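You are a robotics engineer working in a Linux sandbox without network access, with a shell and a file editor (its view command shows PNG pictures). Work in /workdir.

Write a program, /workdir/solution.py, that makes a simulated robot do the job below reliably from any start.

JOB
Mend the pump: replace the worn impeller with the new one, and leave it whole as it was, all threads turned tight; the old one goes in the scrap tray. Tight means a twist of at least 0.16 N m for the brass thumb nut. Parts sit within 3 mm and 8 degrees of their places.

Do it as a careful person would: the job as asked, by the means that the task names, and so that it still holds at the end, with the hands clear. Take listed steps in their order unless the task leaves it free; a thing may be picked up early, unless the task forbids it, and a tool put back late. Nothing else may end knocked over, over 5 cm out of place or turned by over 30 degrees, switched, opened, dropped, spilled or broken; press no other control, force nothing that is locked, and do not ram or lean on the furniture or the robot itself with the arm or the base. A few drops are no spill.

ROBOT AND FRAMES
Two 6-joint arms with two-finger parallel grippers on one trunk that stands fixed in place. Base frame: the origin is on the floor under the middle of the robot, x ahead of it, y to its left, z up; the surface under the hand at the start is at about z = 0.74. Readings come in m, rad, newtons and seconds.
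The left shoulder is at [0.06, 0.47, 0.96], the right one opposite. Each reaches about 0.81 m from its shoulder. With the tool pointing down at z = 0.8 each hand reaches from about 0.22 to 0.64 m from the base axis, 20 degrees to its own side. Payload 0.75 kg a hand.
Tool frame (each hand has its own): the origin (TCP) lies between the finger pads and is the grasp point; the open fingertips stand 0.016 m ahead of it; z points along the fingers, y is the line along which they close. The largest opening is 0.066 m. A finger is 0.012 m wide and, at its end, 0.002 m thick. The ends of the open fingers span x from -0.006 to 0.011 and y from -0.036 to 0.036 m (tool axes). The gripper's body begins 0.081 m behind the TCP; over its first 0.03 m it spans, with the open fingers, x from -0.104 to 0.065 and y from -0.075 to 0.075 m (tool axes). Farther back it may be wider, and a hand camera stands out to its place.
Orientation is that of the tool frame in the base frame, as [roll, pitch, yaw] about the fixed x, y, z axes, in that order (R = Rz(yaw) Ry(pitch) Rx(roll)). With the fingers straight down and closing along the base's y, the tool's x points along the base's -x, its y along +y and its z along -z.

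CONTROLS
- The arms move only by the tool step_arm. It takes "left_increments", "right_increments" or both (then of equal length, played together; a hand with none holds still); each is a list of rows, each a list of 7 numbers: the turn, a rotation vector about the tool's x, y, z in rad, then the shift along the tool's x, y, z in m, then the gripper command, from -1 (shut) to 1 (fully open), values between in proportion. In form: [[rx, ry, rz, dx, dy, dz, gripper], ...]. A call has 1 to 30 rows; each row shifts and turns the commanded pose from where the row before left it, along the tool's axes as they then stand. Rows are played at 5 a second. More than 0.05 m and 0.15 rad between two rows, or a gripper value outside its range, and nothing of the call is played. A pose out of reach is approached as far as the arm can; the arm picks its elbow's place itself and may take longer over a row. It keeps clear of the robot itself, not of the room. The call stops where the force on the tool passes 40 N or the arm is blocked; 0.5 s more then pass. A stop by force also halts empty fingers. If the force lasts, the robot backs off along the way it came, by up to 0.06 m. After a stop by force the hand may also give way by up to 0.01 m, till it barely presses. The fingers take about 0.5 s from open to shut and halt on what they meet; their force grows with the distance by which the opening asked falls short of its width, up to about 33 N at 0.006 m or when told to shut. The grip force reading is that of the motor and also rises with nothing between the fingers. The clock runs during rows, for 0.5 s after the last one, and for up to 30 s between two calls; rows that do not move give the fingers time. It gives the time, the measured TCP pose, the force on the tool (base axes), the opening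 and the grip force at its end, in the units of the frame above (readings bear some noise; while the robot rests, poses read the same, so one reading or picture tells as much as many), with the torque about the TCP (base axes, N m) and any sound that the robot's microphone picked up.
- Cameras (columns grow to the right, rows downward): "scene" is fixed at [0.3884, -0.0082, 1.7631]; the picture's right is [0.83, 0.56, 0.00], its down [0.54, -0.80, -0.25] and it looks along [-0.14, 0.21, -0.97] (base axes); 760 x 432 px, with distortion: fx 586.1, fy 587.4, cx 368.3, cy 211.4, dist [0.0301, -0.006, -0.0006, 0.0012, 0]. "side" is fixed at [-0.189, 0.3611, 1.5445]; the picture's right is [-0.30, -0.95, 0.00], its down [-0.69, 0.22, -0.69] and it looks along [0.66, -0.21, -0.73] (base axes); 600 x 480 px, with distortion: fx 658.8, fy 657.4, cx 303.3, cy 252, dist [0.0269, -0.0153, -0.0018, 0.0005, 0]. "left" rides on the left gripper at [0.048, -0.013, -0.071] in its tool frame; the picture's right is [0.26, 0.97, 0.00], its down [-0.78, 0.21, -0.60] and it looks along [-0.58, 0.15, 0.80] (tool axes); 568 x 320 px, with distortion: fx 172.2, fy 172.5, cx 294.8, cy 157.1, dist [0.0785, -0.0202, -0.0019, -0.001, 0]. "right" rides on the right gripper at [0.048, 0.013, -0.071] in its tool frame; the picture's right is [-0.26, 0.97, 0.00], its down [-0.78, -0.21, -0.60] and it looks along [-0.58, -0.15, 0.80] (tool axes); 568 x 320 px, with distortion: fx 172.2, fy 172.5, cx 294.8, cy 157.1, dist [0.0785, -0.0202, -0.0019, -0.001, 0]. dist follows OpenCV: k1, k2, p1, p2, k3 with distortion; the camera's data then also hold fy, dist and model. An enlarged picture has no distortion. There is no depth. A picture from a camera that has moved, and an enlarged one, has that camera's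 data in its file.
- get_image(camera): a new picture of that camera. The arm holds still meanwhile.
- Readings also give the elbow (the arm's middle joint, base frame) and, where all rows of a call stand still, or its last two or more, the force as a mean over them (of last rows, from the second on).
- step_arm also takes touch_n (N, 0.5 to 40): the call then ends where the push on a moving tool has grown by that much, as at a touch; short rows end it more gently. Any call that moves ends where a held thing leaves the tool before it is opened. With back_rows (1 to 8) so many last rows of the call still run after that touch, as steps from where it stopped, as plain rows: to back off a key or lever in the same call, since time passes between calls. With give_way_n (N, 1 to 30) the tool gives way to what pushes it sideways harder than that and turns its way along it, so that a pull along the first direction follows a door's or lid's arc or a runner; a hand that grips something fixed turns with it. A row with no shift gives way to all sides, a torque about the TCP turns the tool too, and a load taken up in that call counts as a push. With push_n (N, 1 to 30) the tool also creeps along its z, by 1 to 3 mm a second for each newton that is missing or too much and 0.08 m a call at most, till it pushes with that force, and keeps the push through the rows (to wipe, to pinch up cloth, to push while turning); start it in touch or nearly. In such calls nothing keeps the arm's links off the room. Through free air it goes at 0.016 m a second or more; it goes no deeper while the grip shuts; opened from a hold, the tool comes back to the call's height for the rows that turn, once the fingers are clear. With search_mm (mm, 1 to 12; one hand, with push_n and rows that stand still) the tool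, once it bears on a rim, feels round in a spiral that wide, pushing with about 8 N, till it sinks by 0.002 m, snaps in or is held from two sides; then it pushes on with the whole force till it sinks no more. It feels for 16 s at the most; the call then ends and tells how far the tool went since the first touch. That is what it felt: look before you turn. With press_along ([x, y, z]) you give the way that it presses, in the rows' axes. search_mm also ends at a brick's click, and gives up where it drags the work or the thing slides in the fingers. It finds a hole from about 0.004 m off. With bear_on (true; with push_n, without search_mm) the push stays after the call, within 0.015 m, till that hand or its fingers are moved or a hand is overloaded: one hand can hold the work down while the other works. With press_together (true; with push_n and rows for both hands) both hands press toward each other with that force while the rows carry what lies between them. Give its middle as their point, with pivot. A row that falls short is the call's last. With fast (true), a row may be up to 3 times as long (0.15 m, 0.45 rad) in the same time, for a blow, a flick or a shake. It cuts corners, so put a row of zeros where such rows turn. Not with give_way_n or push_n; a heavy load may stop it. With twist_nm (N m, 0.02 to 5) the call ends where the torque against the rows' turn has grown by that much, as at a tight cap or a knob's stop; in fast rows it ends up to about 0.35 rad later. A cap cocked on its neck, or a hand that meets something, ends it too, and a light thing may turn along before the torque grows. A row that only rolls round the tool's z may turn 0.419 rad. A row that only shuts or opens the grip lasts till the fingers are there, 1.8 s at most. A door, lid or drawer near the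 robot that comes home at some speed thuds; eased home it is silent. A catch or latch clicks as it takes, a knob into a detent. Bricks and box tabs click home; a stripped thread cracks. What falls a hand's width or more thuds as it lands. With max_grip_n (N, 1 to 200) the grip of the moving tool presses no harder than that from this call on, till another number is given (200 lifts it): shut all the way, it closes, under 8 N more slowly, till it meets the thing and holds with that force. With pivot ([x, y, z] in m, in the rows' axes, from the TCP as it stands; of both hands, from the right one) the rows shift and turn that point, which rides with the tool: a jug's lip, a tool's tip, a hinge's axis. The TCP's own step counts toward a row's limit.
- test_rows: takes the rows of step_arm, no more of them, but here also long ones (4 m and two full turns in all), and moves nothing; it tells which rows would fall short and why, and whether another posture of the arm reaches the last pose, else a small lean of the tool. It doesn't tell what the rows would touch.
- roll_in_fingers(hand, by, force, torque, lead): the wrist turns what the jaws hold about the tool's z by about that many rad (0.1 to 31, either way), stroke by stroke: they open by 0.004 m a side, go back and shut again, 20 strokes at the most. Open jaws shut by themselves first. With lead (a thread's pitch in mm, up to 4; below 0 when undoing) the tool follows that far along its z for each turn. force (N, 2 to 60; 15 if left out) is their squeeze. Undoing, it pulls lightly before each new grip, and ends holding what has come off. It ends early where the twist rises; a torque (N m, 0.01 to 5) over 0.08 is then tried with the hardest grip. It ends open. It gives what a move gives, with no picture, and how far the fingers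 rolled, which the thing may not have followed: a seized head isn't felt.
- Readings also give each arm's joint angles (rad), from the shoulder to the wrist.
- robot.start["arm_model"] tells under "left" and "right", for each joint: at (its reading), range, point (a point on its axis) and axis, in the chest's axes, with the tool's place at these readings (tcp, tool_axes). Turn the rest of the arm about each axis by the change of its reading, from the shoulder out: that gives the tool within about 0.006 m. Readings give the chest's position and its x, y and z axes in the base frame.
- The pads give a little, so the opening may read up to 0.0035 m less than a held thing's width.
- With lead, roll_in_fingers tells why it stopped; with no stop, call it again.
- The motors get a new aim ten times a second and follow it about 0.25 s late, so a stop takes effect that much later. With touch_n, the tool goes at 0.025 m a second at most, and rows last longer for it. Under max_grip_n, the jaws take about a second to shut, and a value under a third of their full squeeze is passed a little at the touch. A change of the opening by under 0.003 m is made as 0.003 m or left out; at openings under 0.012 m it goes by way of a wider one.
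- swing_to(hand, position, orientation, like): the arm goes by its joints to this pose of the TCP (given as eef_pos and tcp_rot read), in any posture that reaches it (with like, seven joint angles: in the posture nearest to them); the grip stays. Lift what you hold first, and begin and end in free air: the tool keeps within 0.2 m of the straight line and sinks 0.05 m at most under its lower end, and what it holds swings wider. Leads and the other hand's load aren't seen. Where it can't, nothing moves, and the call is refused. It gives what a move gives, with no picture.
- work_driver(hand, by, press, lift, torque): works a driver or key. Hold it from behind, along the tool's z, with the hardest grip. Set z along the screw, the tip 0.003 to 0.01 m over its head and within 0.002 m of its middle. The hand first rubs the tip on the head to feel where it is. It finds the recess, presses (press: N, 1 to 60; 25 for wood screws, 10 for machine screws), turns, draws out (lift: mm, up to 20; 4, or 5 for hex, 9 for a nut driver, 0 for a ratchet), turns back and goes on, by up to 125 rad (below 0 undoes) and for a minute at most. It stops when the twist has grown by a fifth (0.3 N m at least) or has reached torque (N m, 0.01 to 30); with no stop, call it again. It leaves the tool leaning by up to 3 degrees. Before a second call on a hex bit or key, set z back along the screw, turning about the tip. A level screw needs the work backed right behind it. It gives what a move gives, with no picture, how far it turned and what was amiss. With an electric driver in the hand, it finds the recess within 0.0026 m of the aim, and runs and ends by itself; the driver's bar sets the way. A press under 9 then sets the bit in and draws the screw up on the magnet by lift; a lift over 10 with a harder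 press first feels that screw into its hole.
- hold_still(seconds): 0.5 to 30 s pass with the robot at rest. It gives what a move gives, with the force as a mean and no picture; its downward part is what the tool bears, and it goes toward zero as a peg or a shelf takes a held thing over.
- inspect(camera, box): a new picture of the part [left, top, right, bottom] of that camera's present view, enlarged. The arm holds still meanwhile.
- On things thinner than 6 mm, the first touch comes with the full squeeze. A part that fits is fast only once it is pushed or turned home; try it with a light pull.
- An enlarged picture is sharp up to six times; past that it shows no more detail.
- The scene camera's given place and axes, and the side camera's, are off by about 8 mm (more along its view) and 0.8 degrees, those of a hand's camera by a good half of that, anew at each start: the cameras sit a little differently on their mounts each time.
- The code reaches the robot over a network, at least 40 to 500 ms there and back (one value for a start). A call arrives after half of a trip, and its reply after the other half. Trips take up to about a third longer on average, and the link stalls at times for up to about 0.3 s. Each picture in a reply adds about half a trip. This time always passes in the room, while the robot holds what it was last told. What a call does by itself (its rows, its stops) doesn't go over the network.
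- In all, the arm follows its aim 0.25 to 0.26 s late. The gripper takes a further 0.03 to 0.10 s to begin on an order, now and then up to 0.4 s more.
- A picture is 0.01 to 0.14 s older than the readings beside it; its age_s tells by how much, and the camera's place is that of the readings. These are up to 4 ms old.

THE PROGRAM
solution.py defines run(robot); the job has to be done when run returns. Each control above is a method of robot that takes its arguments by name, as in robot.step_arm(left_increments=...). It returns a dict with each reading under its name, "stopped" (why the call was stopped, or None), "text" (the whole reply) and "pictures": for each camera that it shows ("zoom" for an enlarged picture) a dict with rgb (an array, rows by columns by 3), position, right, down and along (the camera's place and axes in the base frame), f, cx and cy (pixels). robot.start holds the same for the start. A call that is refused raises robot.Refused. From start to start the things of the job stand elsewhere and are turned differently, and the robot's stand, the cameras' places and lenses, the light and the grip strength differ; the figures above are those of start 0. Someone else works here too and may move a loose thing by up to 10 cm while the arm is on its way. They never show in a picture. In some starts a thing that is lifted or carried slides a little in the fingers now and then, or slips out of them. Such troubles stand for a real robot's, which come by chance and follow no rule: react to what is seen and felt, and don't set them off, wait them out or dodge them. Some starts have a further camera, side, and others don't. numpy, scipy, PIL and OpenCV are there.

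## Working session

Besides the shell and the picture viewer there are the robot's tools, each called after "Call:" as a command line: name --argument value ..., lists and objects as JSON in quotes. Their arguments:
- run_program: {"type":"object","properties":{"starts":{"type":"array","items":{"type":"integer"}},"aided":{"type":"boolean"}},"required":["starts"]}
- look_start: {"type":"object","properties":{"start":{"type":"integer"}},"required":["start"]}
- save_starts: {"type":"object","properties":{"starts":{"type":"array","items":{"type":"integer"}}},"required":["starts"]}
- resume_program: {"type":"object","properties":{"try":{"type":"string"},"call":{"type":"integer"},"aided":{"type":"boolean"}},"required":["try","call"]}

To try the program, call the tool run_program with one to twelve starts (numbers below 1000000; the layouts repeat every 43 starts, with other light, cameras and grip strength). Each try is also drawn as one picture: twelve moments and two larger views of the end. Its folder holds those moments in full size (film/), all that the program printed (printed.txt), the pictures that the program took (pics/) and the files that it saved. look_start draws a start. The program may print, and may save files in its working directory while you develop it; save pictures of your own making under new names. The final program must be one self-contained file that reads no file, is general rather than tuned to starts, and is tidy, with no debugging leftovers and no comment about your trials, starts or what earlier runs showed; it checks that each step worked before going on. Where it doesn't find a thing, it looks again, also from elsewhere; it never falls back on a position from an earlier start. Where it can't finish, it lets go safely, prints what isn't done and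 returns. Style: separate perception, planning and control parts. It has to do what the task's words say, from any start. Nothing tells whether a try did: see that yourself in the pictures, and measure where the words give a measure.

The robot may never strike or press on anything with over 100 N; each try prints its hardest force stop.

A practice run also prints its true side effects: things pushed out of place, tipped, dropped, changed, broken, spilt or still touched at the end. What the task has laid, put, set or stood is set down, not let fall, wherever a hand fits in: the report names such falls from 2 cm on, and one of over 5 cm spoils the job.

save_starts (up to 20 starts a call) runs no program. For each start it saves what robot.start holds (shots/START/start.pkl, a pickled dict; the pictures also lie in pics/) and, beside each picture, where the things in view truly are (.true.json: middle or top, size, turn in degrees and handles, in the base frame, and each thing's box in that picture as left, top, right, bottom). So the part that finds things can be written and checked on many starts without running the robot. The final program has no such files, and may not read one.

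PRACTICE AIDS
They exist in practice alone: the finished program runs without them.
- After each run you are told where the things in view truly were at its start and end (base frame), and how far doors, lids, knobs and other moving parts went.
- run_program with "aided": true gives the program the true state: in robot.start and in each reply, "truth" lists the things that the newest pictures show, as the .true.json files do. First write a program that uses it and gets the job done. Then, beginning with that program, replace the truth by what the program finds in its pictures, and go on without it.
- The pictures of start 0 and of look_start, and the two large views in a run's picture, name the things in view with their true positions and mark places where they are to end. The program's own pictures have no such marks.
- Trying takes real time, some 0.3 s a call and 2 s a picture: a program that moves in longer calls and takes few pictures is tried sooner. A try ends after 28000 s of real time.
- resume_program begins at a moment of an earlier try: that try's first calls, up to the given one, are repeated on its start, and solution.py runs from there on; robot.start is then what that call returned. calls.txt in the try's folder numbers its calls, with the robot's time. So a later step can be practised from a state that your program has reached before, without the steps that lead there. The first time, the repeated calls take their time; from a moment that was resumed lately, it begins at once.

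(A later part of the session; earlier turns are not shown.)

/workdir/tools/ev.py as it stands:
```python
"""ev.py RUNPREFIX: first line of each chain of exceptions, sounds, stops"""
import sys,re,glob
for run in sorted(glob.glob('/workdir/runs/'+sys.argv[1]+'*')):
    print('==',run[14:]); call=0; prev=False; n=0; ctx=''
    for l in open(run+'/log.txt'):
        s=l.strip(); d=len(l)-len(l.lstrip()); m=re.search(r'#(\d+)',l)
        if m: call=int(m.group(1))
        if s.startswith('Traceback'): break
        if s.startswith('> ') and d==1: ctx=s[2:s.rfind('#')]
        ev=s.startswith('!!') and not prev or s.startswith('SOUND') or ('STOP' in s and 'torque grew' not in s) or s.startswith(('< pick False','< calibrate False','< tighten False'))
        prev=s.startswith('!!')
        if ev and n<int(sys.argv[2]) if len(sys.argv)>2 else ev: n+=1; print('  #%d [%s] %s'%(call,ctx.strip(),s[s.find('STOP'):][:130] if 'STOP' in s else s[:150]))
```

Call:
run_program --starts '[100,101,102,103,104,105,106,107,108,109,110,111]' --aided true

```text
start 100: the program ran to its end; ended at 2862 s after 1363 calls; force stops 0; side effects: none; picture: runs/033_start100/film.png
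truly, at the start (base frame, m): new impeller middle [0.437, 0.325, 0.754], turned -66.0 degrees; black pump cover middle [0.424, 0.05, 0.872], turned -90.0 degrees; brass thumb nut middle [0.481, 0.05, 0.868], turned -90.0 degrees; brass thumb nut middle [0.407, 0.097, 0.868], turned -90.0 degrees; brass thumb nut middle [0.407, 0.003, 0.868], turned -90.0 degrees; worn impeller middle [0.429, 0.05, 0.861], turned -90.0 degrees; pump scrap top [0.439, -0.25, 0.744], turned -90.0 degrees; scrap tray middle [0.439, -0.25, 0.757], turned -90.0 degrees; spa pump leaflet middle [0.691, -0.043, 0.873], turned -71.0 degrees
truly, at the end (base frame, m): new impeller middle [0.429, 0.05, 0.861], turned -90.0 degrees; black pump cover middle [0.424, 0.05, 0.872], turned -91.0 degrees; brass thumb nut middle [0.481, 0.05, 0.874], turned 158.0 degrees; brass thumb nut middle [0.407, 0.097, 0.874], turned -21.0 degrees; brass thumb nut middle [0.407, 0.003, 0.874], turned 172.0 degrees; worn impeller middle [0.442, -0.248, 0.758], turned -90.0 degrees; pump scrap top [0.439, -0.25, 0.744], turned -90.0 degrees; spa pump leaflet middle [0.691, -0.043, 0.873], turned -71.0 degrees; scrap tray middle [0.439, -0.25, 0.757], turned -90.0 degrees
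The pump is mended, and the worn impeller lies in the scrap tray.
calls 1363 cpu 308

start 101: the program ran to its end; ended at 3088 s after 1322 calls; force stops 0; side effects: none; picture: runs/033_start101/film.png
truly, at the start (base frame, m): new impeller middle [0.398, 0.283, 0.754], turned 23.0 degrees; black pump cover middle [0.374, 0.05, 0.872], turned -90.0 degrees; brass thumb nut middle [0.431, 0.05, 0.868], turned -90.0 degrees; brass thumb nut middle [0.357, 0.097, 0.868], turned -90.0 degrees; brass thumb nut middle [0.357, 0.003, 0.868], turned -90.0 degrees; worn impeller middle [0.379, 0.05, 0.861], turned -90.0 degrees; pump scrap top [0.389, -0.25, 0.744], turned -90.0 degrees; scrap tray middle [0.389, -0.25, 0.757], turned -90.0 degrees; spa pump leaflet middle [0.645, -0.016, 0.873], turned -82.0 degrees
truly, at the end (base frame, m): new impeller middle [0.379, 0.05, 0.861], turned -1.0 degrees; black pump cover middle [0.374, 0.049, 0.872], turned -90.0 degrees; brass thumb nut middle [0.431, 0.049, 0.874], turned -171.0 degrees; brass thumb nut middle [0.357, 0.097, 0.874], turned -83.0 degrees; brass thumb nut middle [0.357, 0.003, 0.874], turned 159.0 degrees; worn impeller middle [0.388, -0.248, 0.758], turned -121.0 degrees; pump scrap top [0.389, -0.25, 0.744], turned -90.0 degrees; spa pump leaflet middle [0.646, -0.016, 0.873], turned -82.0 degrees; scrap tray middle [0.389, -0.25, 0.757], turned -90.0 degrees
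The pump is mended, and the worn impeller lies in the scrap tray.
calls 1322 cpu 570

start 102: the program ran to its end; ended at 3969 s after 1613 calls; force stops 0; side effects: none; picture: runs/033_start102/film.png
truly, at the start (base frame, m): new impeller middle [0.37, 0.143, 0.754], turned -41.0 degrees; black pump cover middle [0.374, 0.0, 0.872], turned -90.0 degrees; brass thumb nut middle [0.431, 0.0, 0.868], turned -90.0 degrees; brass thumb nut middle [0.357, 0.047, 0.868], turned -90.0 degrees; brass thumb nut middle [0.357, -0.047, 0.868], turned -90.0 degrees; worn impeller middle [0.379, 0.0, 0.861], turned -90.0 degrees; pump scrap top [0.389, -0.3, 0.744], turned -90.0 degrees; scrap tray middle [0.389, -0.3, 0.757], turned -90.0 degrees; spa pump leaflet middle [0.671, -0.092, 0.873], turned -86.0 degrees
truly, at the end (base frame, m): new impeller middle [0.379, 0.0, 0.861], turned 0.0 degrees; black pump cover middle [0.374, 0.0, 0.872], turned -89.0 degrees; brass thumb nut middle [0.431, 0.0, 0.874], turned 159.0 degrees; brass thumb nut middle [0.357, 0.047, 0.874], turned -58.0 degrees; brass thumb nut middle [0.357, -0.047, 0.874], turned -142.0 degrees; worn impeller middle [0.389, -0.302, 0.758], turned -16.0 degrees; pump scrap top [0.389, -0.302, 0.744], turned -90.0 degrees; scrap tray middle [0.389, -0.302, 0.757], turned -90.0 degrees; spa pump leaflet middle [0.671, -0.092, 0.873], turned -86.0 degrees
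The pump is mended, and the worn impeller lies in the scrap tray.
calls 1613 cpu 1198

start 103: the program ran to its end; ended at 2847 s after 1359 calls; force stops 0; side effects: none; picture: runs/033_start103/film.png
truly, at the start (base frame, m): new impeller middle [0.408, -0.185, 0.754], turned -166.0 degrees; black pump cover middle [0.374, -0.05, 0.872], turned -90.0 degrees; brass thumb nut middle [0.431, -0.05, 0.868], turned -90.0 degrees; brass thumb nut middle [0.357, -0.003, 0.868], turned -90.0 degrees; brass thumb nut middle [0.357, -0.097, 0.868], turned -90.0 degrees; worn impeller middle [0.379, -0.05, 0.861], turned -90.0 degrees; pump scrap top [0.389, -0.35, 0.744], turned -90.0 degrees; scrap tray middle [0.389, -0.35, 0.757], turned -90.0 degrees
truly, at the end (base frame, m): new impeller middle [0.379, -0.05, 0.861], turned 91.0 degrees; black pump cover middle [0.375, -0.051, 0.872], turned -90.0 degrees; brass thumb nut middle [0.431, -0.05, 0.874], turned 54.0 degrees; brass thumb nut middle [0.357, -0.003, 0.874], turned 126.0 degrees; brass thumb nut middle [0.357, -0.097, 0.874], turned -142.0 degrees; worn impeller middle [0.389, -0.349, 0.758], turned 104.0 degrees; pump scrap top [0.389, -0.35, 0.744], turned -90.0 degrees; scrap tray middle [0.389, -0.35, 0.757], turned -90.0 degrees; spa pump leaflet middle [0.693, -0.038, 0.873], turned -76.0 degrees
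The pump is mended, and the worn impeller lies in the scrap tray.
calls 1359 cpu 475

start 104: the program ran to its end; ended at 4413 s after 2363 calls; force stops 0; side effects: none; picture: runs/033_start104/film.png
truly, at the start (base frame, m): new impeller middle [0.261, 0.086, 0.754], turned -108.0 degrees; black pump cover middle [0.374, -0.05, 0.872], turned -90.0 degrees; brass thumb nut middle [0.431, -0.05, 0.868], turned -90.0 degrees; brass thumb nut middle [0.357, -0.003, 0.868], turned -90.0 degrees; brass thumb nut middle [0.357, -0.097, 0.868], turned -90.0 degrees; pump scrap top [0.389, -0.35, 0.744], turned -90.0 degrees; scrap tray middle [0.389, -0.35, 0.757], turned -90.0 degrees; spa pump leaflet middle [0.592, -0.006, 0.873], turned -90.0 degrees
truly, at the end (base frame, m): new impeller middle [0.379, -0.05, 0.861], turned -91.0 degrees; black pump cover middle [0.374, -0.05, 0.872], turned -90.0 degrees; brass thumb nut middle [0.431, -0.05, 0.874], turned -158.0 degrees; brass thumb nut middle [0.357, -0.003, 0.874], turned 52.0 degrees; brass thumb nut middle [0.357, -0.098, 0.874], turned -96.0 degrees; worn impeller middle [0.391, -0.351, 0.758], turned -45.0 degrees; pump scrap top [0.39, -0.351, 0.744], turned -91.0 degrees; spa pump leaflet middle [0.592, -0.006, 0.873], turned -90.0 degrees; scrap tray middle [0.39, -0.351, 0.757], turned -91.0 degrees
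The pump is mended, and the worn impeller lies in the scrap tray.
calls 2363 cpu 601

start 105: the program ran to its end; ended at 3210 s after 1596 calls; force stops 0; side effects: none; picture: runs/033_start105/film.png
truly, at the start (base frame, m): new impeller middle [0.442, 0.196, 0.754], turned -9.0 degrees; black pump cover middle [0.374, 0.05, 0.872], turned -90.0 degrees; brass thumb nut middle [0.431, 0.05, 0.868], turned -90.0 degrees; brass thumb nut middle [0.357, 0.097, 0.868], turned -90.0 degrees; brass thumb nut middle [0.357, 0.003, 0.868], turned -90.0 degrees; worn impeller middle [0.379, 0.05, 0.861], turned -90.0 degrees; pump scrap top [0.389, -0.25, 0.744], turned -90.0 degrees; scrap tray middle [0.389, -0.25, 0.757], turned -90.0 degrees; spa pump leaflet middle [0.685, -0.074, 0.873], turned -87.0 degrees
truly, at the end (base frame, m): new impeller middle [0.379, 0.05, 0.861], turned -91.0 degrees; black pump cover middle [0.374, 0.05, 0.872], turned -90.0 degrees; brass thumb nut middle [0.431, 0.05, 0.874], turned 22.0 degrees; brass thumb nut middle [0.357, 0.097, 0.874], turned -83.0 degrees; brass thumb nut middle [0.357, 0.003, 0.874], turned -6.0 degrees; worn impeller middle [0.391, -0.249, 0.758], turned -150.0 degrees; pump scrap top [0.389, -0.25, 0.744], turned -90.0 degrees; scrap tray middle [0.389, -0.25, 0.757], turned -90.0 degrees; spa pump leaflet middle [0.685, -0.074, 0.873], turned -88.0 degrees
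The pump is mended, and the worn impeller lies in the scrap tray.
calls 1596 cpu 480

start 106: the program ran to its end; ended at 2737 s after 1292 calls; force stops 0; side effects: none; picture: runs/033_start106/film.png
truly, at the start (base frame, m): new impeller middle [0.395, 0.257, 0.754], turned -69.0 degrees; black pump cover middle [0.374, 0.1, 0.872], turned -90.0 degrees; brass thumb nut middle [0.431, 0.1, 0.868], turned -90.0 degrees; brass thumb nut middle [0.357, 0.147, 0.868], turned -90.0 degrees; brass thumb nut middle [0.357, 0.053, 0.868], turned -90.0 degrees; worn impeller middle [0.379, 0.1, 0.861], turned -90.0 degrees; pump scrap top [0.389, -0.2, 0.744], turned -90.0 degrees; scrap tray middle [0.389, -0.2, 0.757], turned -90.0 degrees; spa pump leaflet middle [0.572, 0.062, 0.873], turned -88.0 degrees
truly, at the end (base frame, m): new impeller middle [0.379, 0.099, 0.861], turned 180.0 degrees; black pump cover middle [0.374, 0.099, 0.872], turned -90.0 degrees; brass thumb nut middle [0.431, 0.1, 0.874], turned -92.0 degrees; brass thumb nut middle [0.357, 0.147, 0.874], turned -83.0 degrees; brass thumb nut middle [0.357, 0.053, 0.874], turned -24.0 degrees; worn impeller middle [0.389, -0.198, 0.758], turned -16.0 degrees; pump scrap top [0.389, -0.2, 0.744], turned -90.0 degrees; spa pump leaflet middle [0.572, 0.062, 0.873], turned -88.0 degrees; scrap tray middle [0.389, -0.2, 0.757], turned -90.0 degrees
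The pump is mended, and the worn impeller lies in the scrap tray.
calls 1292 cpu 517

start 107: the program ran to its end; ended at 4216 s after 1726 calls; force stops 0; side effects: pump nut2 was dropped, not set down; pump cover was dropped, not set down; picture: runs/033_start107/film.png
truly, at the start (base frame, m): new impeller middle [0.229, 0.04, 0.754], turned 165.0 degrees; black pump cover middle [0.374, 0.0, 0.872], turned -90.0 degrees; brass thumb nut middle [0.431, 0.0, 0.868], turned -90.0 degrees; brass thumb nut middle [0.357, 0.047, 0.868], turned -90.0 degrees; brass thumb nut middle [0.357, -0.047, 0.868], turned -90.0 degrees; pump scrap top [0.389, -0.3, 0.744], turned -90.0 degrees; scrap tray middle [0.389, -0.3, 0.757], turned -90.0 degrees; spa pump leaflet middle [0.63, 0.056, 0.873], turned -85.0 degrees
truly, at the end (base frame, m): new impeller middle [0.379, 0.0, 0.861], turned 179.0 degrees; black pump cover middle [0.375, -0.001, 0.872], turned -90.0 degrees; brass thumb nut middle [0.431, 0.0, 0.874], turned 136.0 degrees; brass thumb nut middle [0.357, 0.047, 0.874], turned 9.0 degrees; brass thumb nut middle [0.357, -0.047, 0.874], turned 142.0 degrees; worn impeller middle [0.392, -0.3, 0.758], turned -151.0 degrees; pump scrap top [0.389, -0.301, 0.744], turned -90.0 degrees; spa pump leaflet middle [0.63, 0.056, 0.873], turned -85.0 degrees; scrap tray middle [0.389, -0.301, 0.757], turned -90.0 degrees
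The pump is mended, and the worn impeller lies in the scrap tray.
calls 1726 cpu 1268

start 108: the program ran to its end; ended at 3884 s after 1413 calls; force stops 0; side effects: none; picture: runs/033_start108/film.png
truly, at the start (base frame, m): new impeller middle [0.403, 0.233, 0.754], turned 115.0 degrees; black pump cover middle [0.424, 0.05, 0.872], turned -90.0 degrees; brass thumb nut middle [0.481, 0.05, 0.868], turned -90.0 degrees; brass thumb nut middle [0.407, 0.097, 0.868], turned -90.0 degrees; brass thumb nut middle [0.407, 0.003, 0.868], turned -90.0 degrees; worn impeller middle [0.429, 0.05, 0.861], turned -90.0 degrees; pump scrap top [0.439, -0.25, 0.744], turned -90.0 degrees; scrap tray middle [0.439, -0.25, 0.757], turned -90.0 degrees
truly, at the end (base frame, m): new impeller middle [0.429, 0.05, 0.861], turned 90.0 degrees; black pump cover middle [0.453, 0.331, 0.769], turned -34.0 degrees; brass thumb nut middle [0.296, 0.04, 0.756], turned 158.0 degrees; brass thumb nut middle [0.299, 0.117, 0.756], turned -141.0 degrees; brass thumb nut middle [0.455, -0.084, 0.756], turned 157.0 degrees; worn impeller middle [0.44, -0.249, 0.758], turned 164.0 degrees; pump scrap top [0.439, -0.25, 0.744], turned -90.0 degrees; scrap tray middle [0.439, -0.25, 0.757], turned -90.0 degrees
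Stopped, because the cover does not get to its place. Not done: fit the cover; screw on the far nut; screw on the left nut; screw on the right nut.
calls 1413 cpu 1198

start 109: the program ran to its end; ended at 3782 s after 1096 calls; force stops 0; side effects: none; picture: runs/033_start109/film.png
truly, at the start (base frame, m): new impeller middle [0.45, 0.107, 0.754], turned 21.0 degrees; black pump cover middle [0.374, -0.05, 0.872], turned -90.0 degrees; brass thumb nut middle [0.431, -0.05, 0.868], turned -90.0 degrees; brass thumb nut middle [0.357, -0.003, 0.868], turned -90.0 degrees; brass thumb nut middle [0.357, -0.097, 0.868], turned -90.0 degrees; worn impeller middle [0.379, -0.05, 0.861], turned -90.0 degrees; pump scrap top [0.389, -0.35, 0.744], turned -90.0 degrees; scrap tray middle [0.389, -0.35, 0.757], turned -90.0 degrees; spa pump leaflet middle [0.677, -0.094, 0.873], turned -77.0 degrees
truly, at the end (base frame, m): new impeller middle [0.45, 0.107, 0.754], turned 21.0 degrees; black pump cover middle [0.362, -0.023, 0.879], turned -113.0 degrees; brass thumb nut middle [0.372, -0.201, 0.756], turned -170.0 degrees; brass thumb nut middle [0.543, 0.058, 0.756], turned -8.0 degrees; brass thumb nut middle [0.468, -0.202, 0.756], turned -161.0 degrees; worn impeller middle [0.379, -0.05, 0.861], turned -90.0 degrees; pump scrap top [0.389, -0.35, 0.744], turned -90.0 degrees; scrap tray middle [0.389, -0.35, 0.757], turned -90.0 degrees
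Stopped, because the cover is not to be found. Not done: take off the cover; lay the worn impeller in the tray; look at the shaft; fit the new impeller; fit the cover; screw on the far nut; screw on the left nut; screw on the right nut.
calls 1096 cpu 1676

start 110: the program ran to its end; ended at 3376 s after 992 calls; force stops 0; side effects: none; picture: runs/033_start110/film.png
truly, at the start (base frame, m): new impeller middle [0.498, 0.22, 0.754], turned 23.0 degrees; black pump cover middle [0.374, 0.15, 0.872], turned -90.0 degrees; brass thumb nut middle [0.431, 0.15, 0.868], turned -90.0 degrees; brass thumb nut middle [0.357, 0.197, 0.868], turned -90.0 degrees; brass thumb nut middle [0.357, 0.103, 0.868], turned -90.0 degrees; worn impeller middle [0.379, 0.15, 0.861], turned -90.0 degrees; pump scrap top [0.389, -0.15, 0.744], turned -90.0 degrees; scrap tray middle [0.389, -0.15, 0.757], turned -90.0 degrees
truly, at the end (base frame, m): new impeller middle [0.488, 0.198, 0.754], turned 23.0 degrees; black pump cover middle [0.517, 0.259, 0.774], turned 137.0 degrees; brass thumb nut middle [0.312, 0.008, 0.756], turned 157.0 degrees; brass thumb nut middle [0.29, 0.283, 0.756], turned -52.0 degrees; brass thumb nut middle [0.48, 0.319, 0.756], turned -25.0 degrees; worn impeller middle [0.379, 0.15, 0.861], turned -90.0 degrees; pump scrap top [0.389, -0.15, 0.744], turned -90.0 degrees
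Stopped, because the cover is not to be found. Not done: take off the cover; lay the worn impeller in the tray; look at the shaft; fit the new impeller; fit the cover; screw on the far nut; screw on the left nut; screw on the right nut.
calls 992 cpu 1411

start 111: the program ran to its end; ended at 2813 s after 1042 calls; force stops 0; side effects: none; picture: runs/033_start111/film.png
truly, at the start (base frame, m): new impeller middle [0.514, 0.254, 0.754], turned -50.0 degrees; black pump cover middle [0.374, 0.15, 0.872], turned -90.0 degrees; brass thumb nut middle [0.431, 0.15, 0.868], turned -90.0 degrees; brass thumb nut middle [0.357, 0.197, 0.868], turned -90.0 degrees; brass thumb nut middle [0.357, 0.103, 0.868], turned -90.0 degrees; worn impeller middle [0.379, 0.15, 0.861], turned -90.0 degrees; pump scrap top [0.389, -0.15, 0.744], turned -90.0 degrees; scrap tray middle [0.389, -0.15, 0.757], turned -90.0 degrees
truly, at the end (base frame, m): new impeller middle [0.57, 0.268, 0.754], turned -57.0 degrees; black pump cover middle [0.573, 0.259, 0.775], turned 137.0 degrees; brass thumb nut middle [0.307, 0.3, 0.756], turned -142.0 degrees; brass thumb nut middle [0.31, 0.012, 0.756], turned 172.0 degrees; brass thumb nut middle [0.244, -0.043, 0.751], turned 63.0 degrees; worn impeller middle [0.39, -0.149, 0.758], turned -136.0 degrees; pump scrap top [0.389, -0.15, 0.744], turned -90.0 degrees
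Stopped, because the new impeller is not to be found. Not done: fit the new impeller; fit the cover; screw on the far nut; screw on the left nut; screw on the right nut.
calls 1042 cpu 793
```

```bash
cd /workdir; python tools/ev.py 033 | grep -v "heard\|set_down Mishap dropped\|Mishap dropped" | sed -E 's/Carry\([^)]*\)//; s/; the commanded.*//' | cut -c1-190
```

```text
== 033_start100
  #479 [bring  left nut True] SOUND DROP left nut from [422. 208. 773.] r 150 [([0.327, 0.231, 0.756], 0), ([0.422, 0.183, 0.756], 0), ([0.407, 0.003, 0.868], 0)]
  #799 [deliver  ] SOUND DROP cover from [430.  59. 895.] r 1 [([0.424, 0.05, 0.872], 0)]
  #867 [deliver  ] SOUND DROP worn impeller from [ 462. -110.  862.] r 172 [([0.482, -0.11, 0.754], 0)]
  #942 [deliver  ] SOUND DROP new impeller from [464. 255. 814.] r 199 [([0.457, 0.266, 0.754], 0)]
  #1049 [deliver  ] SOUND DROP cover from [598. 291. 885.] r 288 [([0.59, 0.284, 0.768], 0)]
== 033_start101
  #639 [deliver  ] SOUND DROP cover from [489. 178. 892.] r 168 [([0.481, 0.208, 0.768], 134)]
  #679 [deliver  ] SOUND DROP worn impeller from [ 414. -126.  861.] r 183 [([0.416, -0.113, 0.754], 0)]
  #775 [deliver  ] SOUND DROP new impeller from [399. 287. 822.] r 235 [([0.399, 0.283, 0.754], 0)]
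  #865 [pick  cover ] !! locate Mishap the cover is not where it was
  #901 [deliver  ] SOUND DROP cover from [503. 324. 822.] r 299 [([0.686, 0.34, 0.768], 134)]
  #977 [deliver  ] !! locate Mishap the cover is not where it was
  #1233 [deliver  ] SOUND DROP right nut from [361. -15. 871.] r 70 [([0.431, 0.049, 0.874], 0), ([0.357, 0.097, 0.874], 0), ([0.368, -0.029, 0.756], 0)]
== 033_start102
  #680 [deliver  ] SOUND DROP cover from [426.  75. 895.] r 95 [([0.582, 0.211, 0.768], 0)]
  #850 [deliver  ] SOUND DROP worn impeller from [377. -24. 882.] r 29 [([0.434, -0.18, 0.757], 138)]
  #1127 [deliver  ] !! locate Mishap the worn impeller is not where it was
  #1198 [deliver  ] SOUND DROP new impeller from [368.  61. 880.] r 58 [([0.403, 0.155, 0.757], 135)]
  #1252 [deliver  ] !! locate Mishap the new impeller is not where it was
  #1350 [deliver  ] SOUND DROP cover from [573. 214. 833.] r 296 [([0.581, 0.212, 0.768], 0)]
  #1510 [deliver  ] SOUND DROP left nut from [325. 258. 785.] r 258 [([0.431, 0.0, 0.874], 0), ([0.333, 0.274, 0.756], 0), ([0.31, -0.149, 0.756], 0)]
== 033_start103
  #260 [bring  far nut True] SOUND DROP far nut from [501. -95. 826.] r 133 [([0.479, -0.098, 0.756], 0), ([0.357, -0.003, 0.868], 0), ([0.357, -0.097, 0.868], 0)]
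  #637 [deliver  ] SOUND DROP cover from [387. -30. 897.] r 2 [([0.377, -0.054, 0.881], 10)]
  #724 [deliver  ] SOUND DROP worn impeller from [ 422. -125.  868.] r 104 [([0.409, -0.142, 0.754], 180)]
  #807 [deliver  ] !! locate Mishap the worn impeller is not where it was
  #827 [pick  worn impeller ] !! locate Mishap the worn impeller is not where it was
  #903 [deliver  ] SOUND DROP new impeller from [401. -70. 875.] r 45 [([0.406, -0.17, 0.757], 135)]
  #963 [deliver  ] !! locate Mishap the new impeller is not where it was
  #1053 [deliver  ] SOUND DROP cover from [366. 201. 847.] r 230 [([0.357, 0.178, 0.768], 0)]
== 033_start104
  #581 [deliver  ] SOUND DROP cover from [357. -36. 893.] r 1 [([0.375, -0.051, 0.872], 0)]
  #655 [deliver  ] SOUND DROP worn impeller from [ 395. -260.  853.] r 227 [([0.47, -0.108, 0.757], 135)]
  #970 [deliver  ] !! bring Mishap the worn impeller does not get to its place
  #1217 [deliver  ] !! bring Mishap the worn impeller does not get to its place
  #1444 [deliver  ] !! bring Mishap the worn impeller does not get to its place
  #1675 [deliver  ] !! bring Mishap the worn impeller does not get to its place
  #1738 [deliver  ] !! locate Mishap the worn impeller is not where it was
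  #1807 [deliver  ] SOUND DROP new impeller from [242. 101. 856.] r 179 [([0.266, 0.071, 0.754], 0)]
  #1922 [deliver  ] SOUND DROP cover from [332. 227. 812.] r 264 [([0.352, 0.207, 0.768], 0)]
  #2068 [pick  left nut ] !! locate Mishap the left nut is not where it was
  #2109 [deliver  ] SOUND DROP left nut from [ 247. -173.  790.] r 176 [([0.431, -0.05, 0.874], 0), ([0.315, -0.3, 0.75], 78), ([0.567, -0.314, 0.756], 0)]
  #2253 [deliver  ] STOP stopped in row 4 (right hand): the held thing left the tool
  #2254 [deliver  ] SOUND DROP right nut from [ 545. -298.  839.] r 322 [([0.431, -0.05, 0.874], 0), ([0.357, -0.003, 0.874], 0), ([0.568, -0.327, 0.751], 90)]
== 033_start105
  #268 [bring  far nut True] STOP stopped in row 4 (left hand): the held thing left the tool
  #268 [bring  far nut True] !! pick Mishap the far nut left the fingers
  #731 [deliver  ] SOUND DROP cover from [395. 267. 895.] r 207 [([0.388, 0.243, 0.768], 0)]
  #770 [deliver  ] SOUND DROP worn impeller from [413. -91. 864.] r 156 [([0.538, -0.138, 0.754], 0)]
  #837 [pick  new impeller ] !! locate Mishap the new impeller is not where it was
  #878 [deliver  ] SOUND DROP new impeller from [554. 119. 813.] r 185 [([0.533, 0.107, 0.754], 0)]
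  #977 [deliver  ] SOUND DROP cover from [397. 225. 885.] r 165 [([0.392, 0.224, 0.768], 0)]
  #1177 [pick  right nut ] !! locate Mishap the right nut is not where it was
  #1231 [pick  right nut ] STOP stopped in row 6 (right hand): the held thing left the tool
  #1231 [pick  right nut ] !! pick Mishap the right nut left the fingers
  #1269 [deliver  ] SOUND DROP right nut from [396. -18. 852.] r 81 [([0.431, 0.05, 0.874], 0), ([0.357, 0.097, 0.874], 0), ([0.394, -0.041, 0.75], 78)]
  #1513 [deliver  ] !! slide_on Mishap the right nut does not slide on
== 033_start106
  #368 [bring  left nut True] SOUND DROP left nut from [340. 327. 780.] r 239 [([0.307, 0.234, 0.756], 0), ([0.336, 0.32, 0.756], 0), ([0.357, 0.053, 0.868], 0)]
  #536 [deliver  ] SOUND DROP cover from [408. 126. 893.] r 39 [([0.375, 0.1, 0.872], 0)]
  #597 [deliver  ] SOUND DROP worn impeller from [394.  -8. 878.] r 102 [([0.343, -0.038, 0.754], 0)]
  #660 [pick  new impeller ] !! locate Mishap the new impeller is not where it was
  #692 [deliver  ] SOUND DROP new impeller from [409. 310. 815.] r 218 [([0.393, 0.337, 0.754], 0)]
  #794 [deliver  ] SOUND DROP cover from [479. 383. 882.] r 305 [([0.462, 0.409, 0.768], 0)]
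  #892 [deliver  ] SOUND DROP far nut from [314. 226. 816.] r 151 [([0.306, 0.232, 0.756], 0), ([0.336, 0.32, 0.756], 0), ([0.294, -0.04, 0.756], 0)]
  #994 [deliver  ] SOUND DROP left nut from [366. 255. 808.] r 163 [([0.431, 0.1, 0.874], 0), ([0.352, 0.281, 0.756], 0), ([0.294, -0.04, 0.756], 0)]
  #1077 [deliver  ] SOUND DROP right nut from [339.  14. 856.] r 92 [([0.431, 0.1, 0.874], 0), ([0.357, 0.147, 0.874], 0), ([0.351, -0.082, 0.75], 78)]
  #1144 [pick  right nut ] STOP stopped in row 5 (left hand): the held thing left the tool
  #1144 [pick  right nut ] !! pick Mishap the right nut left the fingers
== 033_start107
  #629 [bring  right nut True] SOUND DROP right nut from [365. -43. 871.] r 71 [([0.42, -0.151, 0.756], 0), ([0.454, 0.15, 0.756], 0), ([0.294, -0.06, 0.75], 78)]
  #676 [deliver  ] SOUND DROP cover from [394.  97. 906.] r 73 [([0.226, 0.215, 0.768], 0)]
  #865 [deliver  ] SOUND DROP worn impeller from [406.  -3. 883.] r 32 [([0.237, -0.259, 0.754], 0)]
  #1153 [deliver  ] SOUND DROP new impeller from [267.  53. 858.] r 124 [([0.25, 0.03, 0.754], 0)]
  #1257 [deliver  ] SOUND DROP cover from [304. 155. 882.] r 156 [([0.284, 0.14, 0.768], 0)]
  #1331 [pick  far nut ] !! locate Mishap the far nut is not where it was
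  #1523 [deliver  ] SOUND DROP left nut from [451. 155. 799.] r 145 [([0.431, 0.0, 0.874], 0), ([0.454, 0.15, 0.756], 0), ([0.294, -0.06, 0.75], 78)]
  #1628 [deliver  ] SOUND DROP right nut from [315. -22. 886.] r 87 [([0.431, 0.0, 0.874], 0), ([0.357, 0.047, 0.874], 0), ([0.282, -0.038, 0.75], 78)]
== 033_start108
  #443 [bring  left nut True] SOUND DROP left nut from [296. 111. 806.] r 153 [([0.296, 0.04, 0.756], 0), ([0.299, 0.117, 0.756], 0), ([0.407, 0.003, 0.868], 0)]
  #745 [deliver  ] SOUND DROP cover from [443.  99. 904.] r 59 [([0.453, 0.331, 0.769], 125)]
  #947 [deliver  ] SOUND DROP worn impeller from [465. -75. 861.] r 121 [([0.463, -0.056, 0.77], 65)]
  #1006 [deliver  ] !! locate Mishap the worn impeller is not where it was
  #1120 [pick  cover ] < pick False 6s
  #1123 [pick  cover ] < pick False 5s
  #1126 [pick  cover ] < pick False 5s
  #1130 [pick  cover ] < pick False 4s
  #1134 [pick  cover ] < pick False 4s
  #1137 [pick  cover ] < pick False 4s
  #1140 [pick  cover ] < pick False 5s
  #1143 [pick  cover ] < pick False 5s
  #1143 [pick  cover ] !! bring Mishap the cover does not get to its place
  #1149 [pick  cover ] < pick False 5s
  #1153 [pick  cover ] < pick False 5s
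  #1157 [pick  cover ] < pick False 5s
  #1161 [pick  cover ] < pick False 4s
  #1165 [pick  cover ] < pick False 5s
  #1169 [pick  cover ] < pick False 5s
  #1173 [pick  cover ] < pick False 5s
  #1177 [pick  cover ] < pick False 5s
  #1177 [pick  cover ] !! bring Mishap the cover does not get to its place
  #1184 [pick  cover ] < pick False 5s
  #1187 [pick  cover ] < pick False 4s
  #1190 [pick  cover ] < pick False 4s
  #1193 [pick  cover ] < pick False 5s
  #1196 [pick  cover ] < pick False 5s
  #1199 [pick  cover ] < pick False 5s
  #1202 [pick  cover ] < pick False 5s
  #1205 [pick  cover ] < pick False 5s
  #1205 [pick  cover ] !! bring Mishap the cover does not get to its place
  #1211 [pick  cover ] < pick False 3s
  #1215 [pick  cover ] < pick False 4s
  #1219 [pick  cover ] < pick False 3s
  #1223 [pick  cover ] < pick False
  #1227 [pick  cover ] < pick False 3s
  #1231 [pick  cover ] < pick False 3s
  #1235 [pick  cover ] < pick False 3s
  #1239 [pick  cover ] < pick False
  #1239 [pick  cover ] !! bring Mishap the cover does not get to its place
  #1246 [pick  cover ] < pick False 3s
  #1250 [pick  cover ] < pick False 4s
  #1254 [pick  cover ] < pick False 3s
  #1257 [pick  cover ] < pick False 5s
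  #1260 [pick  cover ] < pick False 5s
  #1263 [pick  cover ] < pick False 5s
  #1266 [pick  cover ] < pick False 5s
  #1269 [pick  cover ] < pick False 6s
  #1269 [pick  cover ] !! bring Mishap the cover does not get to its place
  #1275 [pick  cover ] < pick False 5s
  #1279 [pick  cover ] < pick False 5s
  #1283 [pick  cover ] < pick False 5s
  #1287 [pick  cover ] < pick False 6s
  #1291 [pick  cover ] < pick False 6s
  #1295 [pick  cover ] < pick False 5s
  #1299 [pick  cover ] < pick False 5s
  #1303 [pick  cover ] < pick False 4s
  #1303 [pick  cover ] !! bring Mishap the cover does not get to its place
  #1310 [pick  cover ] < pick False 5s
  #1314 [pick  cover ] < pick False 5s
  #1318 [pick  cover ] < pick False 5s
  #1321 [pick  cover ] < pick False 5s
  #1324 [pick  cover ] < pick False 4s
  #1328 [pick  cover ] < pick False 4s
  #1332 [pick  cover ] < pick False 3s
  #1336 [pick  cover ] < pick False 5s
  #1336 [pick  cover ] !! bring Mishap the cover does not get to its place
  #1343 [pick  cover ] < pick False 5s
  #1347 [pick  cover ] < pick False 5s
  #1351 [pick  cover ] < pick False 4s
  #1356 [pick  cover ] < pick False 6s
  #1361 [pick  cover ] < pick False 5s
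  #1365 [pick  cover ] < pick False 4s
  #1369 [pick  cover ] < pick False 5s
  #1373 [pick  cover ] < pick False 5s
  #1373 [pick  cover ] !! bring Mishap the cover does not get to its place
  #1380 [pick  cover ] < pick False 5s
  #1383 [pick  cover ] < pick False 5s
  #1386 [pick  cover ] < pick False 4s
  #1389 [pick  cover ] < pick False 4s
  #1392 [pick  cover ] < pick False 5s
  #1395 [pick  cover ] < pick False 5s
  #1398 [pick  cover ] < pick False 4s
  #1401 [pick  cover ] < pick False 5s
  #1401 [pick  cover ] !! bring Mishap the cover does not get to its place
== 033_start109
  #440 [bring  left nut True] SOUND DROP left nut from [377. -29. 925.] r 20 [([0.372, -0.201, 0.756], 0), ([0.543, 0.058, 0.756], 0), ([0.357, -0.097, 0.868], 0)]
  #761 [deliver  ] SOUND DROP cover from [376. -26. 895.] r 23 [([0.362, -0.023, 0.879], 13)]
  #1081 [seek right  cover [ 0.501 -0.242  0.74 ] 0.15] !! find Impasse the cover is not to be found
== 033_start110
  #564 [bring  right nut True] SOUND DROP right nut from [379. 132. 922.] r 23 [([0.312, 0.008, 0.756], 0), ([0.29, 0.283, 0.756], 0), ([0.357, 0.103, 0.874], 0)]
  #672 [deliver  ] SOUND DROP cover from [404. 234. 897.] r 82 [([0.517, 0.259, 0.774], 9)]
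  #977 [seek right  cover [0.529 0.017 0.74 ] 0.15] !! find Impasse the cover is not to be found
== 033_start111
  #507 [bring  right nut True] SOUND DROP right nut from [390. 147. 924.] r 8 [([0.307, 0.3, 0.756], 0), ([0.31, 0.012, 0.756], 0), ([0.244, -0.043, 0.751], 90)]
  #680 [deliver  ] SOUND DROP cover from [419. 222. 895.] r 83 [([0.573, 0.259, 0.775], 8)]
  #740 [deliver  ] SOUND DROP worn impeller from [383. -18. 877.] r 166 [([0.369, -0.005, 0.754], 0)]
  #805 [pick  new impeller ] !! locate Mishap the new impeller is not where it was
  #1026 [seek right  new impeller [0.643 0.035 0.74 ] 0.15] !! find Impasse the new impeller is not to be found
```

```bash
cd /workdir && python tools/lg.py 033_start108 745 800 | grep -v "travel\|stow" | cut -c1-150 | awk '!/fit [0-9]+ cover sup 0\.[0-4]/' | head -40; echo ...; python tools/lg.py 033_start108 1110 1135 | grep -v "travel\|stow" | cut -c1-150 | head -40
```

```text
   SOUND DROP cover from [443.  99. 904.] r 59 [([0.453, 0.331, 0.769], 125)]
   !! set_down Mishap dropped
  !! deliver Mishap dropped
 !! bring Mishap dropped
> back_off  #747
> find  cover #750
 > seek scene  cover [0.443 0.099 0.74 ] 0.15 #763
 < seek None 55s
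 > seek side  cover [0.443 0.099 0.74 ] 0.15 #770
  fit 365 cover sup 0.56 n 1159 m 0.55  [417.6 -57.0 780.8 y-117 t51.1] moved [0.7 0.6 0.2 0.9 0.5 0.2]
 < seek 0.56 [417.6 -57.0 780.8 y-117 t51.1] 47s
 > second_look  cover [417.6 -57.0 780.8 y-117 t51.1] #777
 < second_look None 66s
 > seek scene  cover [0.433 0.042 0.844] 0.07 #794
 < seek None 38s
...
   < lower -0.000128
   > release  left new impeller #1113
    > locate  left new impeller 0.006 0.2618 #1116
     fit 528 imp sup 0.81 n 654 m 0.81 bore 0.87 [432.7 41.8 848.2 y1 t0.2] moved [-0.6 -0.6  0.2 -0.1 -0.2  0. ]
STEP 10 fit the cover #1117
> bring  cover #1117
 > righting  cover #1117
 < righting Carry(13.4 left [-24.8 55.7 10.0 y-72 t105.0] 0.02 False None)
 > pick  cover Carry(13.4 left [-24.8 55.7 10.0 y-72 t105.0] 0.02 False None) #1117
  > locate  left cover 0.018 3.142 #1120
   fit 529 cover sup 0.71 n 546 m 0.54  [463.5 297.7 783.9 y-111 t124.6] moved [ 0.3  1.   1.2  0.2 -0.7  1. ]
 < pick False 6s
 > righting  cover #1121
 < righting Carry(16.93 left [60.1 -5.1 9.2 y148 t100.0] 0.02 False None)
 > pick  cover Carry(16.93 left [60.1 -5.1 9.2 y148 t100.0] 0.02 False None) #1121
  > locate  left cover 0.018 3.142 #1123
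   fit 530 cover sup 0.79 n 579 m 0.59  [462.8 298.0 784.3 y44 t124.8] moved [ 0.8  0.3  0.4  0.1 -0.6  0.2]
 < pick False 5s
 > righting  cover #1124
 < righting Carry(13.45 left [-24.7 55.7 10.0 y-72 t105.0] 0.02 False None)
 > pick  cover Carry(13.45 left [-24.7 55.7 10.0 y-72 t105.0] 0.02 False None) #1124
  > locate  left cover 0.018 3.142 #1126
   fit 531 cover sup 0.71 n 539 m 0.53  [463.1 298.0 783.8 y1 t124.7] moved [ 0.4  0.  -0.6 -0.1  0.3 -0.2]
 < pick False 5s
 > righting  cover #1127
 < righting Carry(26.51 left [-22.8 56.6 9.2 y-85 t100.0] 0.02 False None)
 > pick  cover Carry(26.51 left [-22.8 56.6 9.2 y-85 t100.0] 0.02 False None) #1127
  > locate  left cover 0.018 3.142 #1130
   fit 532 cover sup 0.81 n 516 m 0.58  [462.1 298.3 783.7 y44 t124.8] moved [ 0.5  0.2 -0.   0.1 -0.2  0.2]
 < pick False 4s
 > righting  cover #1131
 < righting Carry(13.45 left [-24.7 55.7 10.0 y-72 t105.0] 0.02 False None)
 > pick  cover Carry(13.45 left [-24.7 55.7 10.0 y-72 t105.0] 0.02 False None) #1131
  > locate  left cover 0.018 3.142 #1134
   fit 533 cover sup 0.72 n 536 m 0.54  [463.1 298.4 783.7 y-110 t124.6] moved [-0.6  0.2 -0.1  0.2  0.1  0.2]
 < pick False 4s
 > righting  cover #1135
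 < righting Carry(16.93 left [60.1 -5.0 9.2 y149 t100.0] 0.02 False None)
 > pick  cover Carry(16.93 left [60.1 -5.0 9.2 y149 t100.0] 0.02 False None) #1135
```

```bash
cd /workdir && python tools/lg.py 033_start108 800 900 | grep -v "travel\|stow" | cut -c1-150 | awk '!/fit [0-9]+ cover sup 0\.[0-4]/' | head -30; cat tools/fits.py; python tools/fits.py 033_start108 3 0.9 529 530 531 532 529r 530r
```

```text
 > seek side  cover [0.433 0.042 0.844] 0.07 #801
 < seek None 38s
 > seek left  cover [0.443 0.099 0.74 ] 0.15 #810
 < seek None 44s
 > seek left  cover [0.443 0.099 0.74 ] 0.15 #820
  fit 391 cover sup 0.66 n 1112 m 0.65  [470.6 164.7 768.8 y-72 t25.0] moved [-0.7 -0.9  2.  -1.   0.3  0.3]
  fit 393 cover sup 0.64 n 1109 m 0.63  [469.8 162.1 768.4 y-72 t24.1] moved [ 3.   1.   1.6 -1.9  0.2 -2.1]
  fit 394 cover sup 0.57 n 1169 m 0.57  [489.5 165.5 765.8 y-124 t25.8] moved [ 0.  -3.1 -1.  -0.2  0.   3.3]
 < seek 0.66 [470.6 164.7 768.8 y-72 t25.0] 43s
 > second_look  cover [470.6 164.7 768.8 y-72 t25.0] #827
 < second_look None 58s
 > seek right  cover [0.443 0.099 0.74 ] 0.15 #844
  fit 406 cover sup 0.50 n 597 m 0.43  [525.6 -13.5 791.0 y165 t47.2] moved [ 1.6 -0.9  1.8  0.8 -4.8 -1.5]
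 < seek None 25s
 > seek right  cover [0.443 0.099 0.74 ] 0.15 #853
  fit 407 cover sup 0.50 n 879 m 0.47  [526.2 16.2 767.2 y-60 t23.8] moved [-0.9  0.5  0.9  3.7 -0.6  0.5]
 < seek None 24s
 > seek right  cover [0.433 0.042 0.844] 0.07 #862
 < seek None 26s
 > seek right  cover [0.433 0.042 0.844] 0.07 #871
 < seek None 24s
 > seek left  cover [0.433 0.042 0.844] 0.07 #882
 < seek None 29s
 > seek left  cover [0.433 0.042 0.844] 0.07 #891
 < seek None 25s
 > seek scene  cover [0.693 0.099 0.74 ] 0.15 #900
 < seek None 31s
"""fits.py RUN cols scale idx.. : draw logged fits to tmp/v.png"""
import sys,glob,pickle,cv2,numpy as np
run=glob.glob('/workdir/runs/*'+sys.argv[1])[-1]; L=pickle.load(open(run+'/log.pkl','rb'))['log']; cols=int(sys.argv[2]); sc=float(sys.argv[3]); ims=[]
for k in sys.argv[4:]:
    raw=k.endswith('r'); e=L[int(k.rstrip('r'))]; im=cv2.imdecode(e['jpg'],1)[:,:,::-1].copy(); im=cv2.resize(im,None,fx=sc,fy=sc,interpolation=cv2.INTER_AREA if sc<1 else cv2.INTER_CUBIC)
    if not raw:
        for p,h in zip(e['px'],e['hit']):
            x,y=(p+.5)*sc-.5; cv2.circle(im,(int(x*16),int(y*16)),12,(0,255,0) if h>.3 else (0,0,255),-1,cv2.LINE_AA,4)
    cv2.putText(im,'%s %s %.2f'%(k,e['tag'],e['support']),(4,14),0,.5,(255,255,0),1); ims.append(im)
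H=max(i.shape[0] for i in ims); W=max(i.shape[1] for i in ims); rows=-(-len(ims)//cols); out=np.zeros((rows*H,cols*W,3),np.uint8)
for k,i in enumerate(ims): out[k//cols*H:k//cols*H+i.shape[0],k%cols*W:k%cols*W+i.shape[1]]=i
cv2.imwrite('/workdir/tmp/v.png',out)
```

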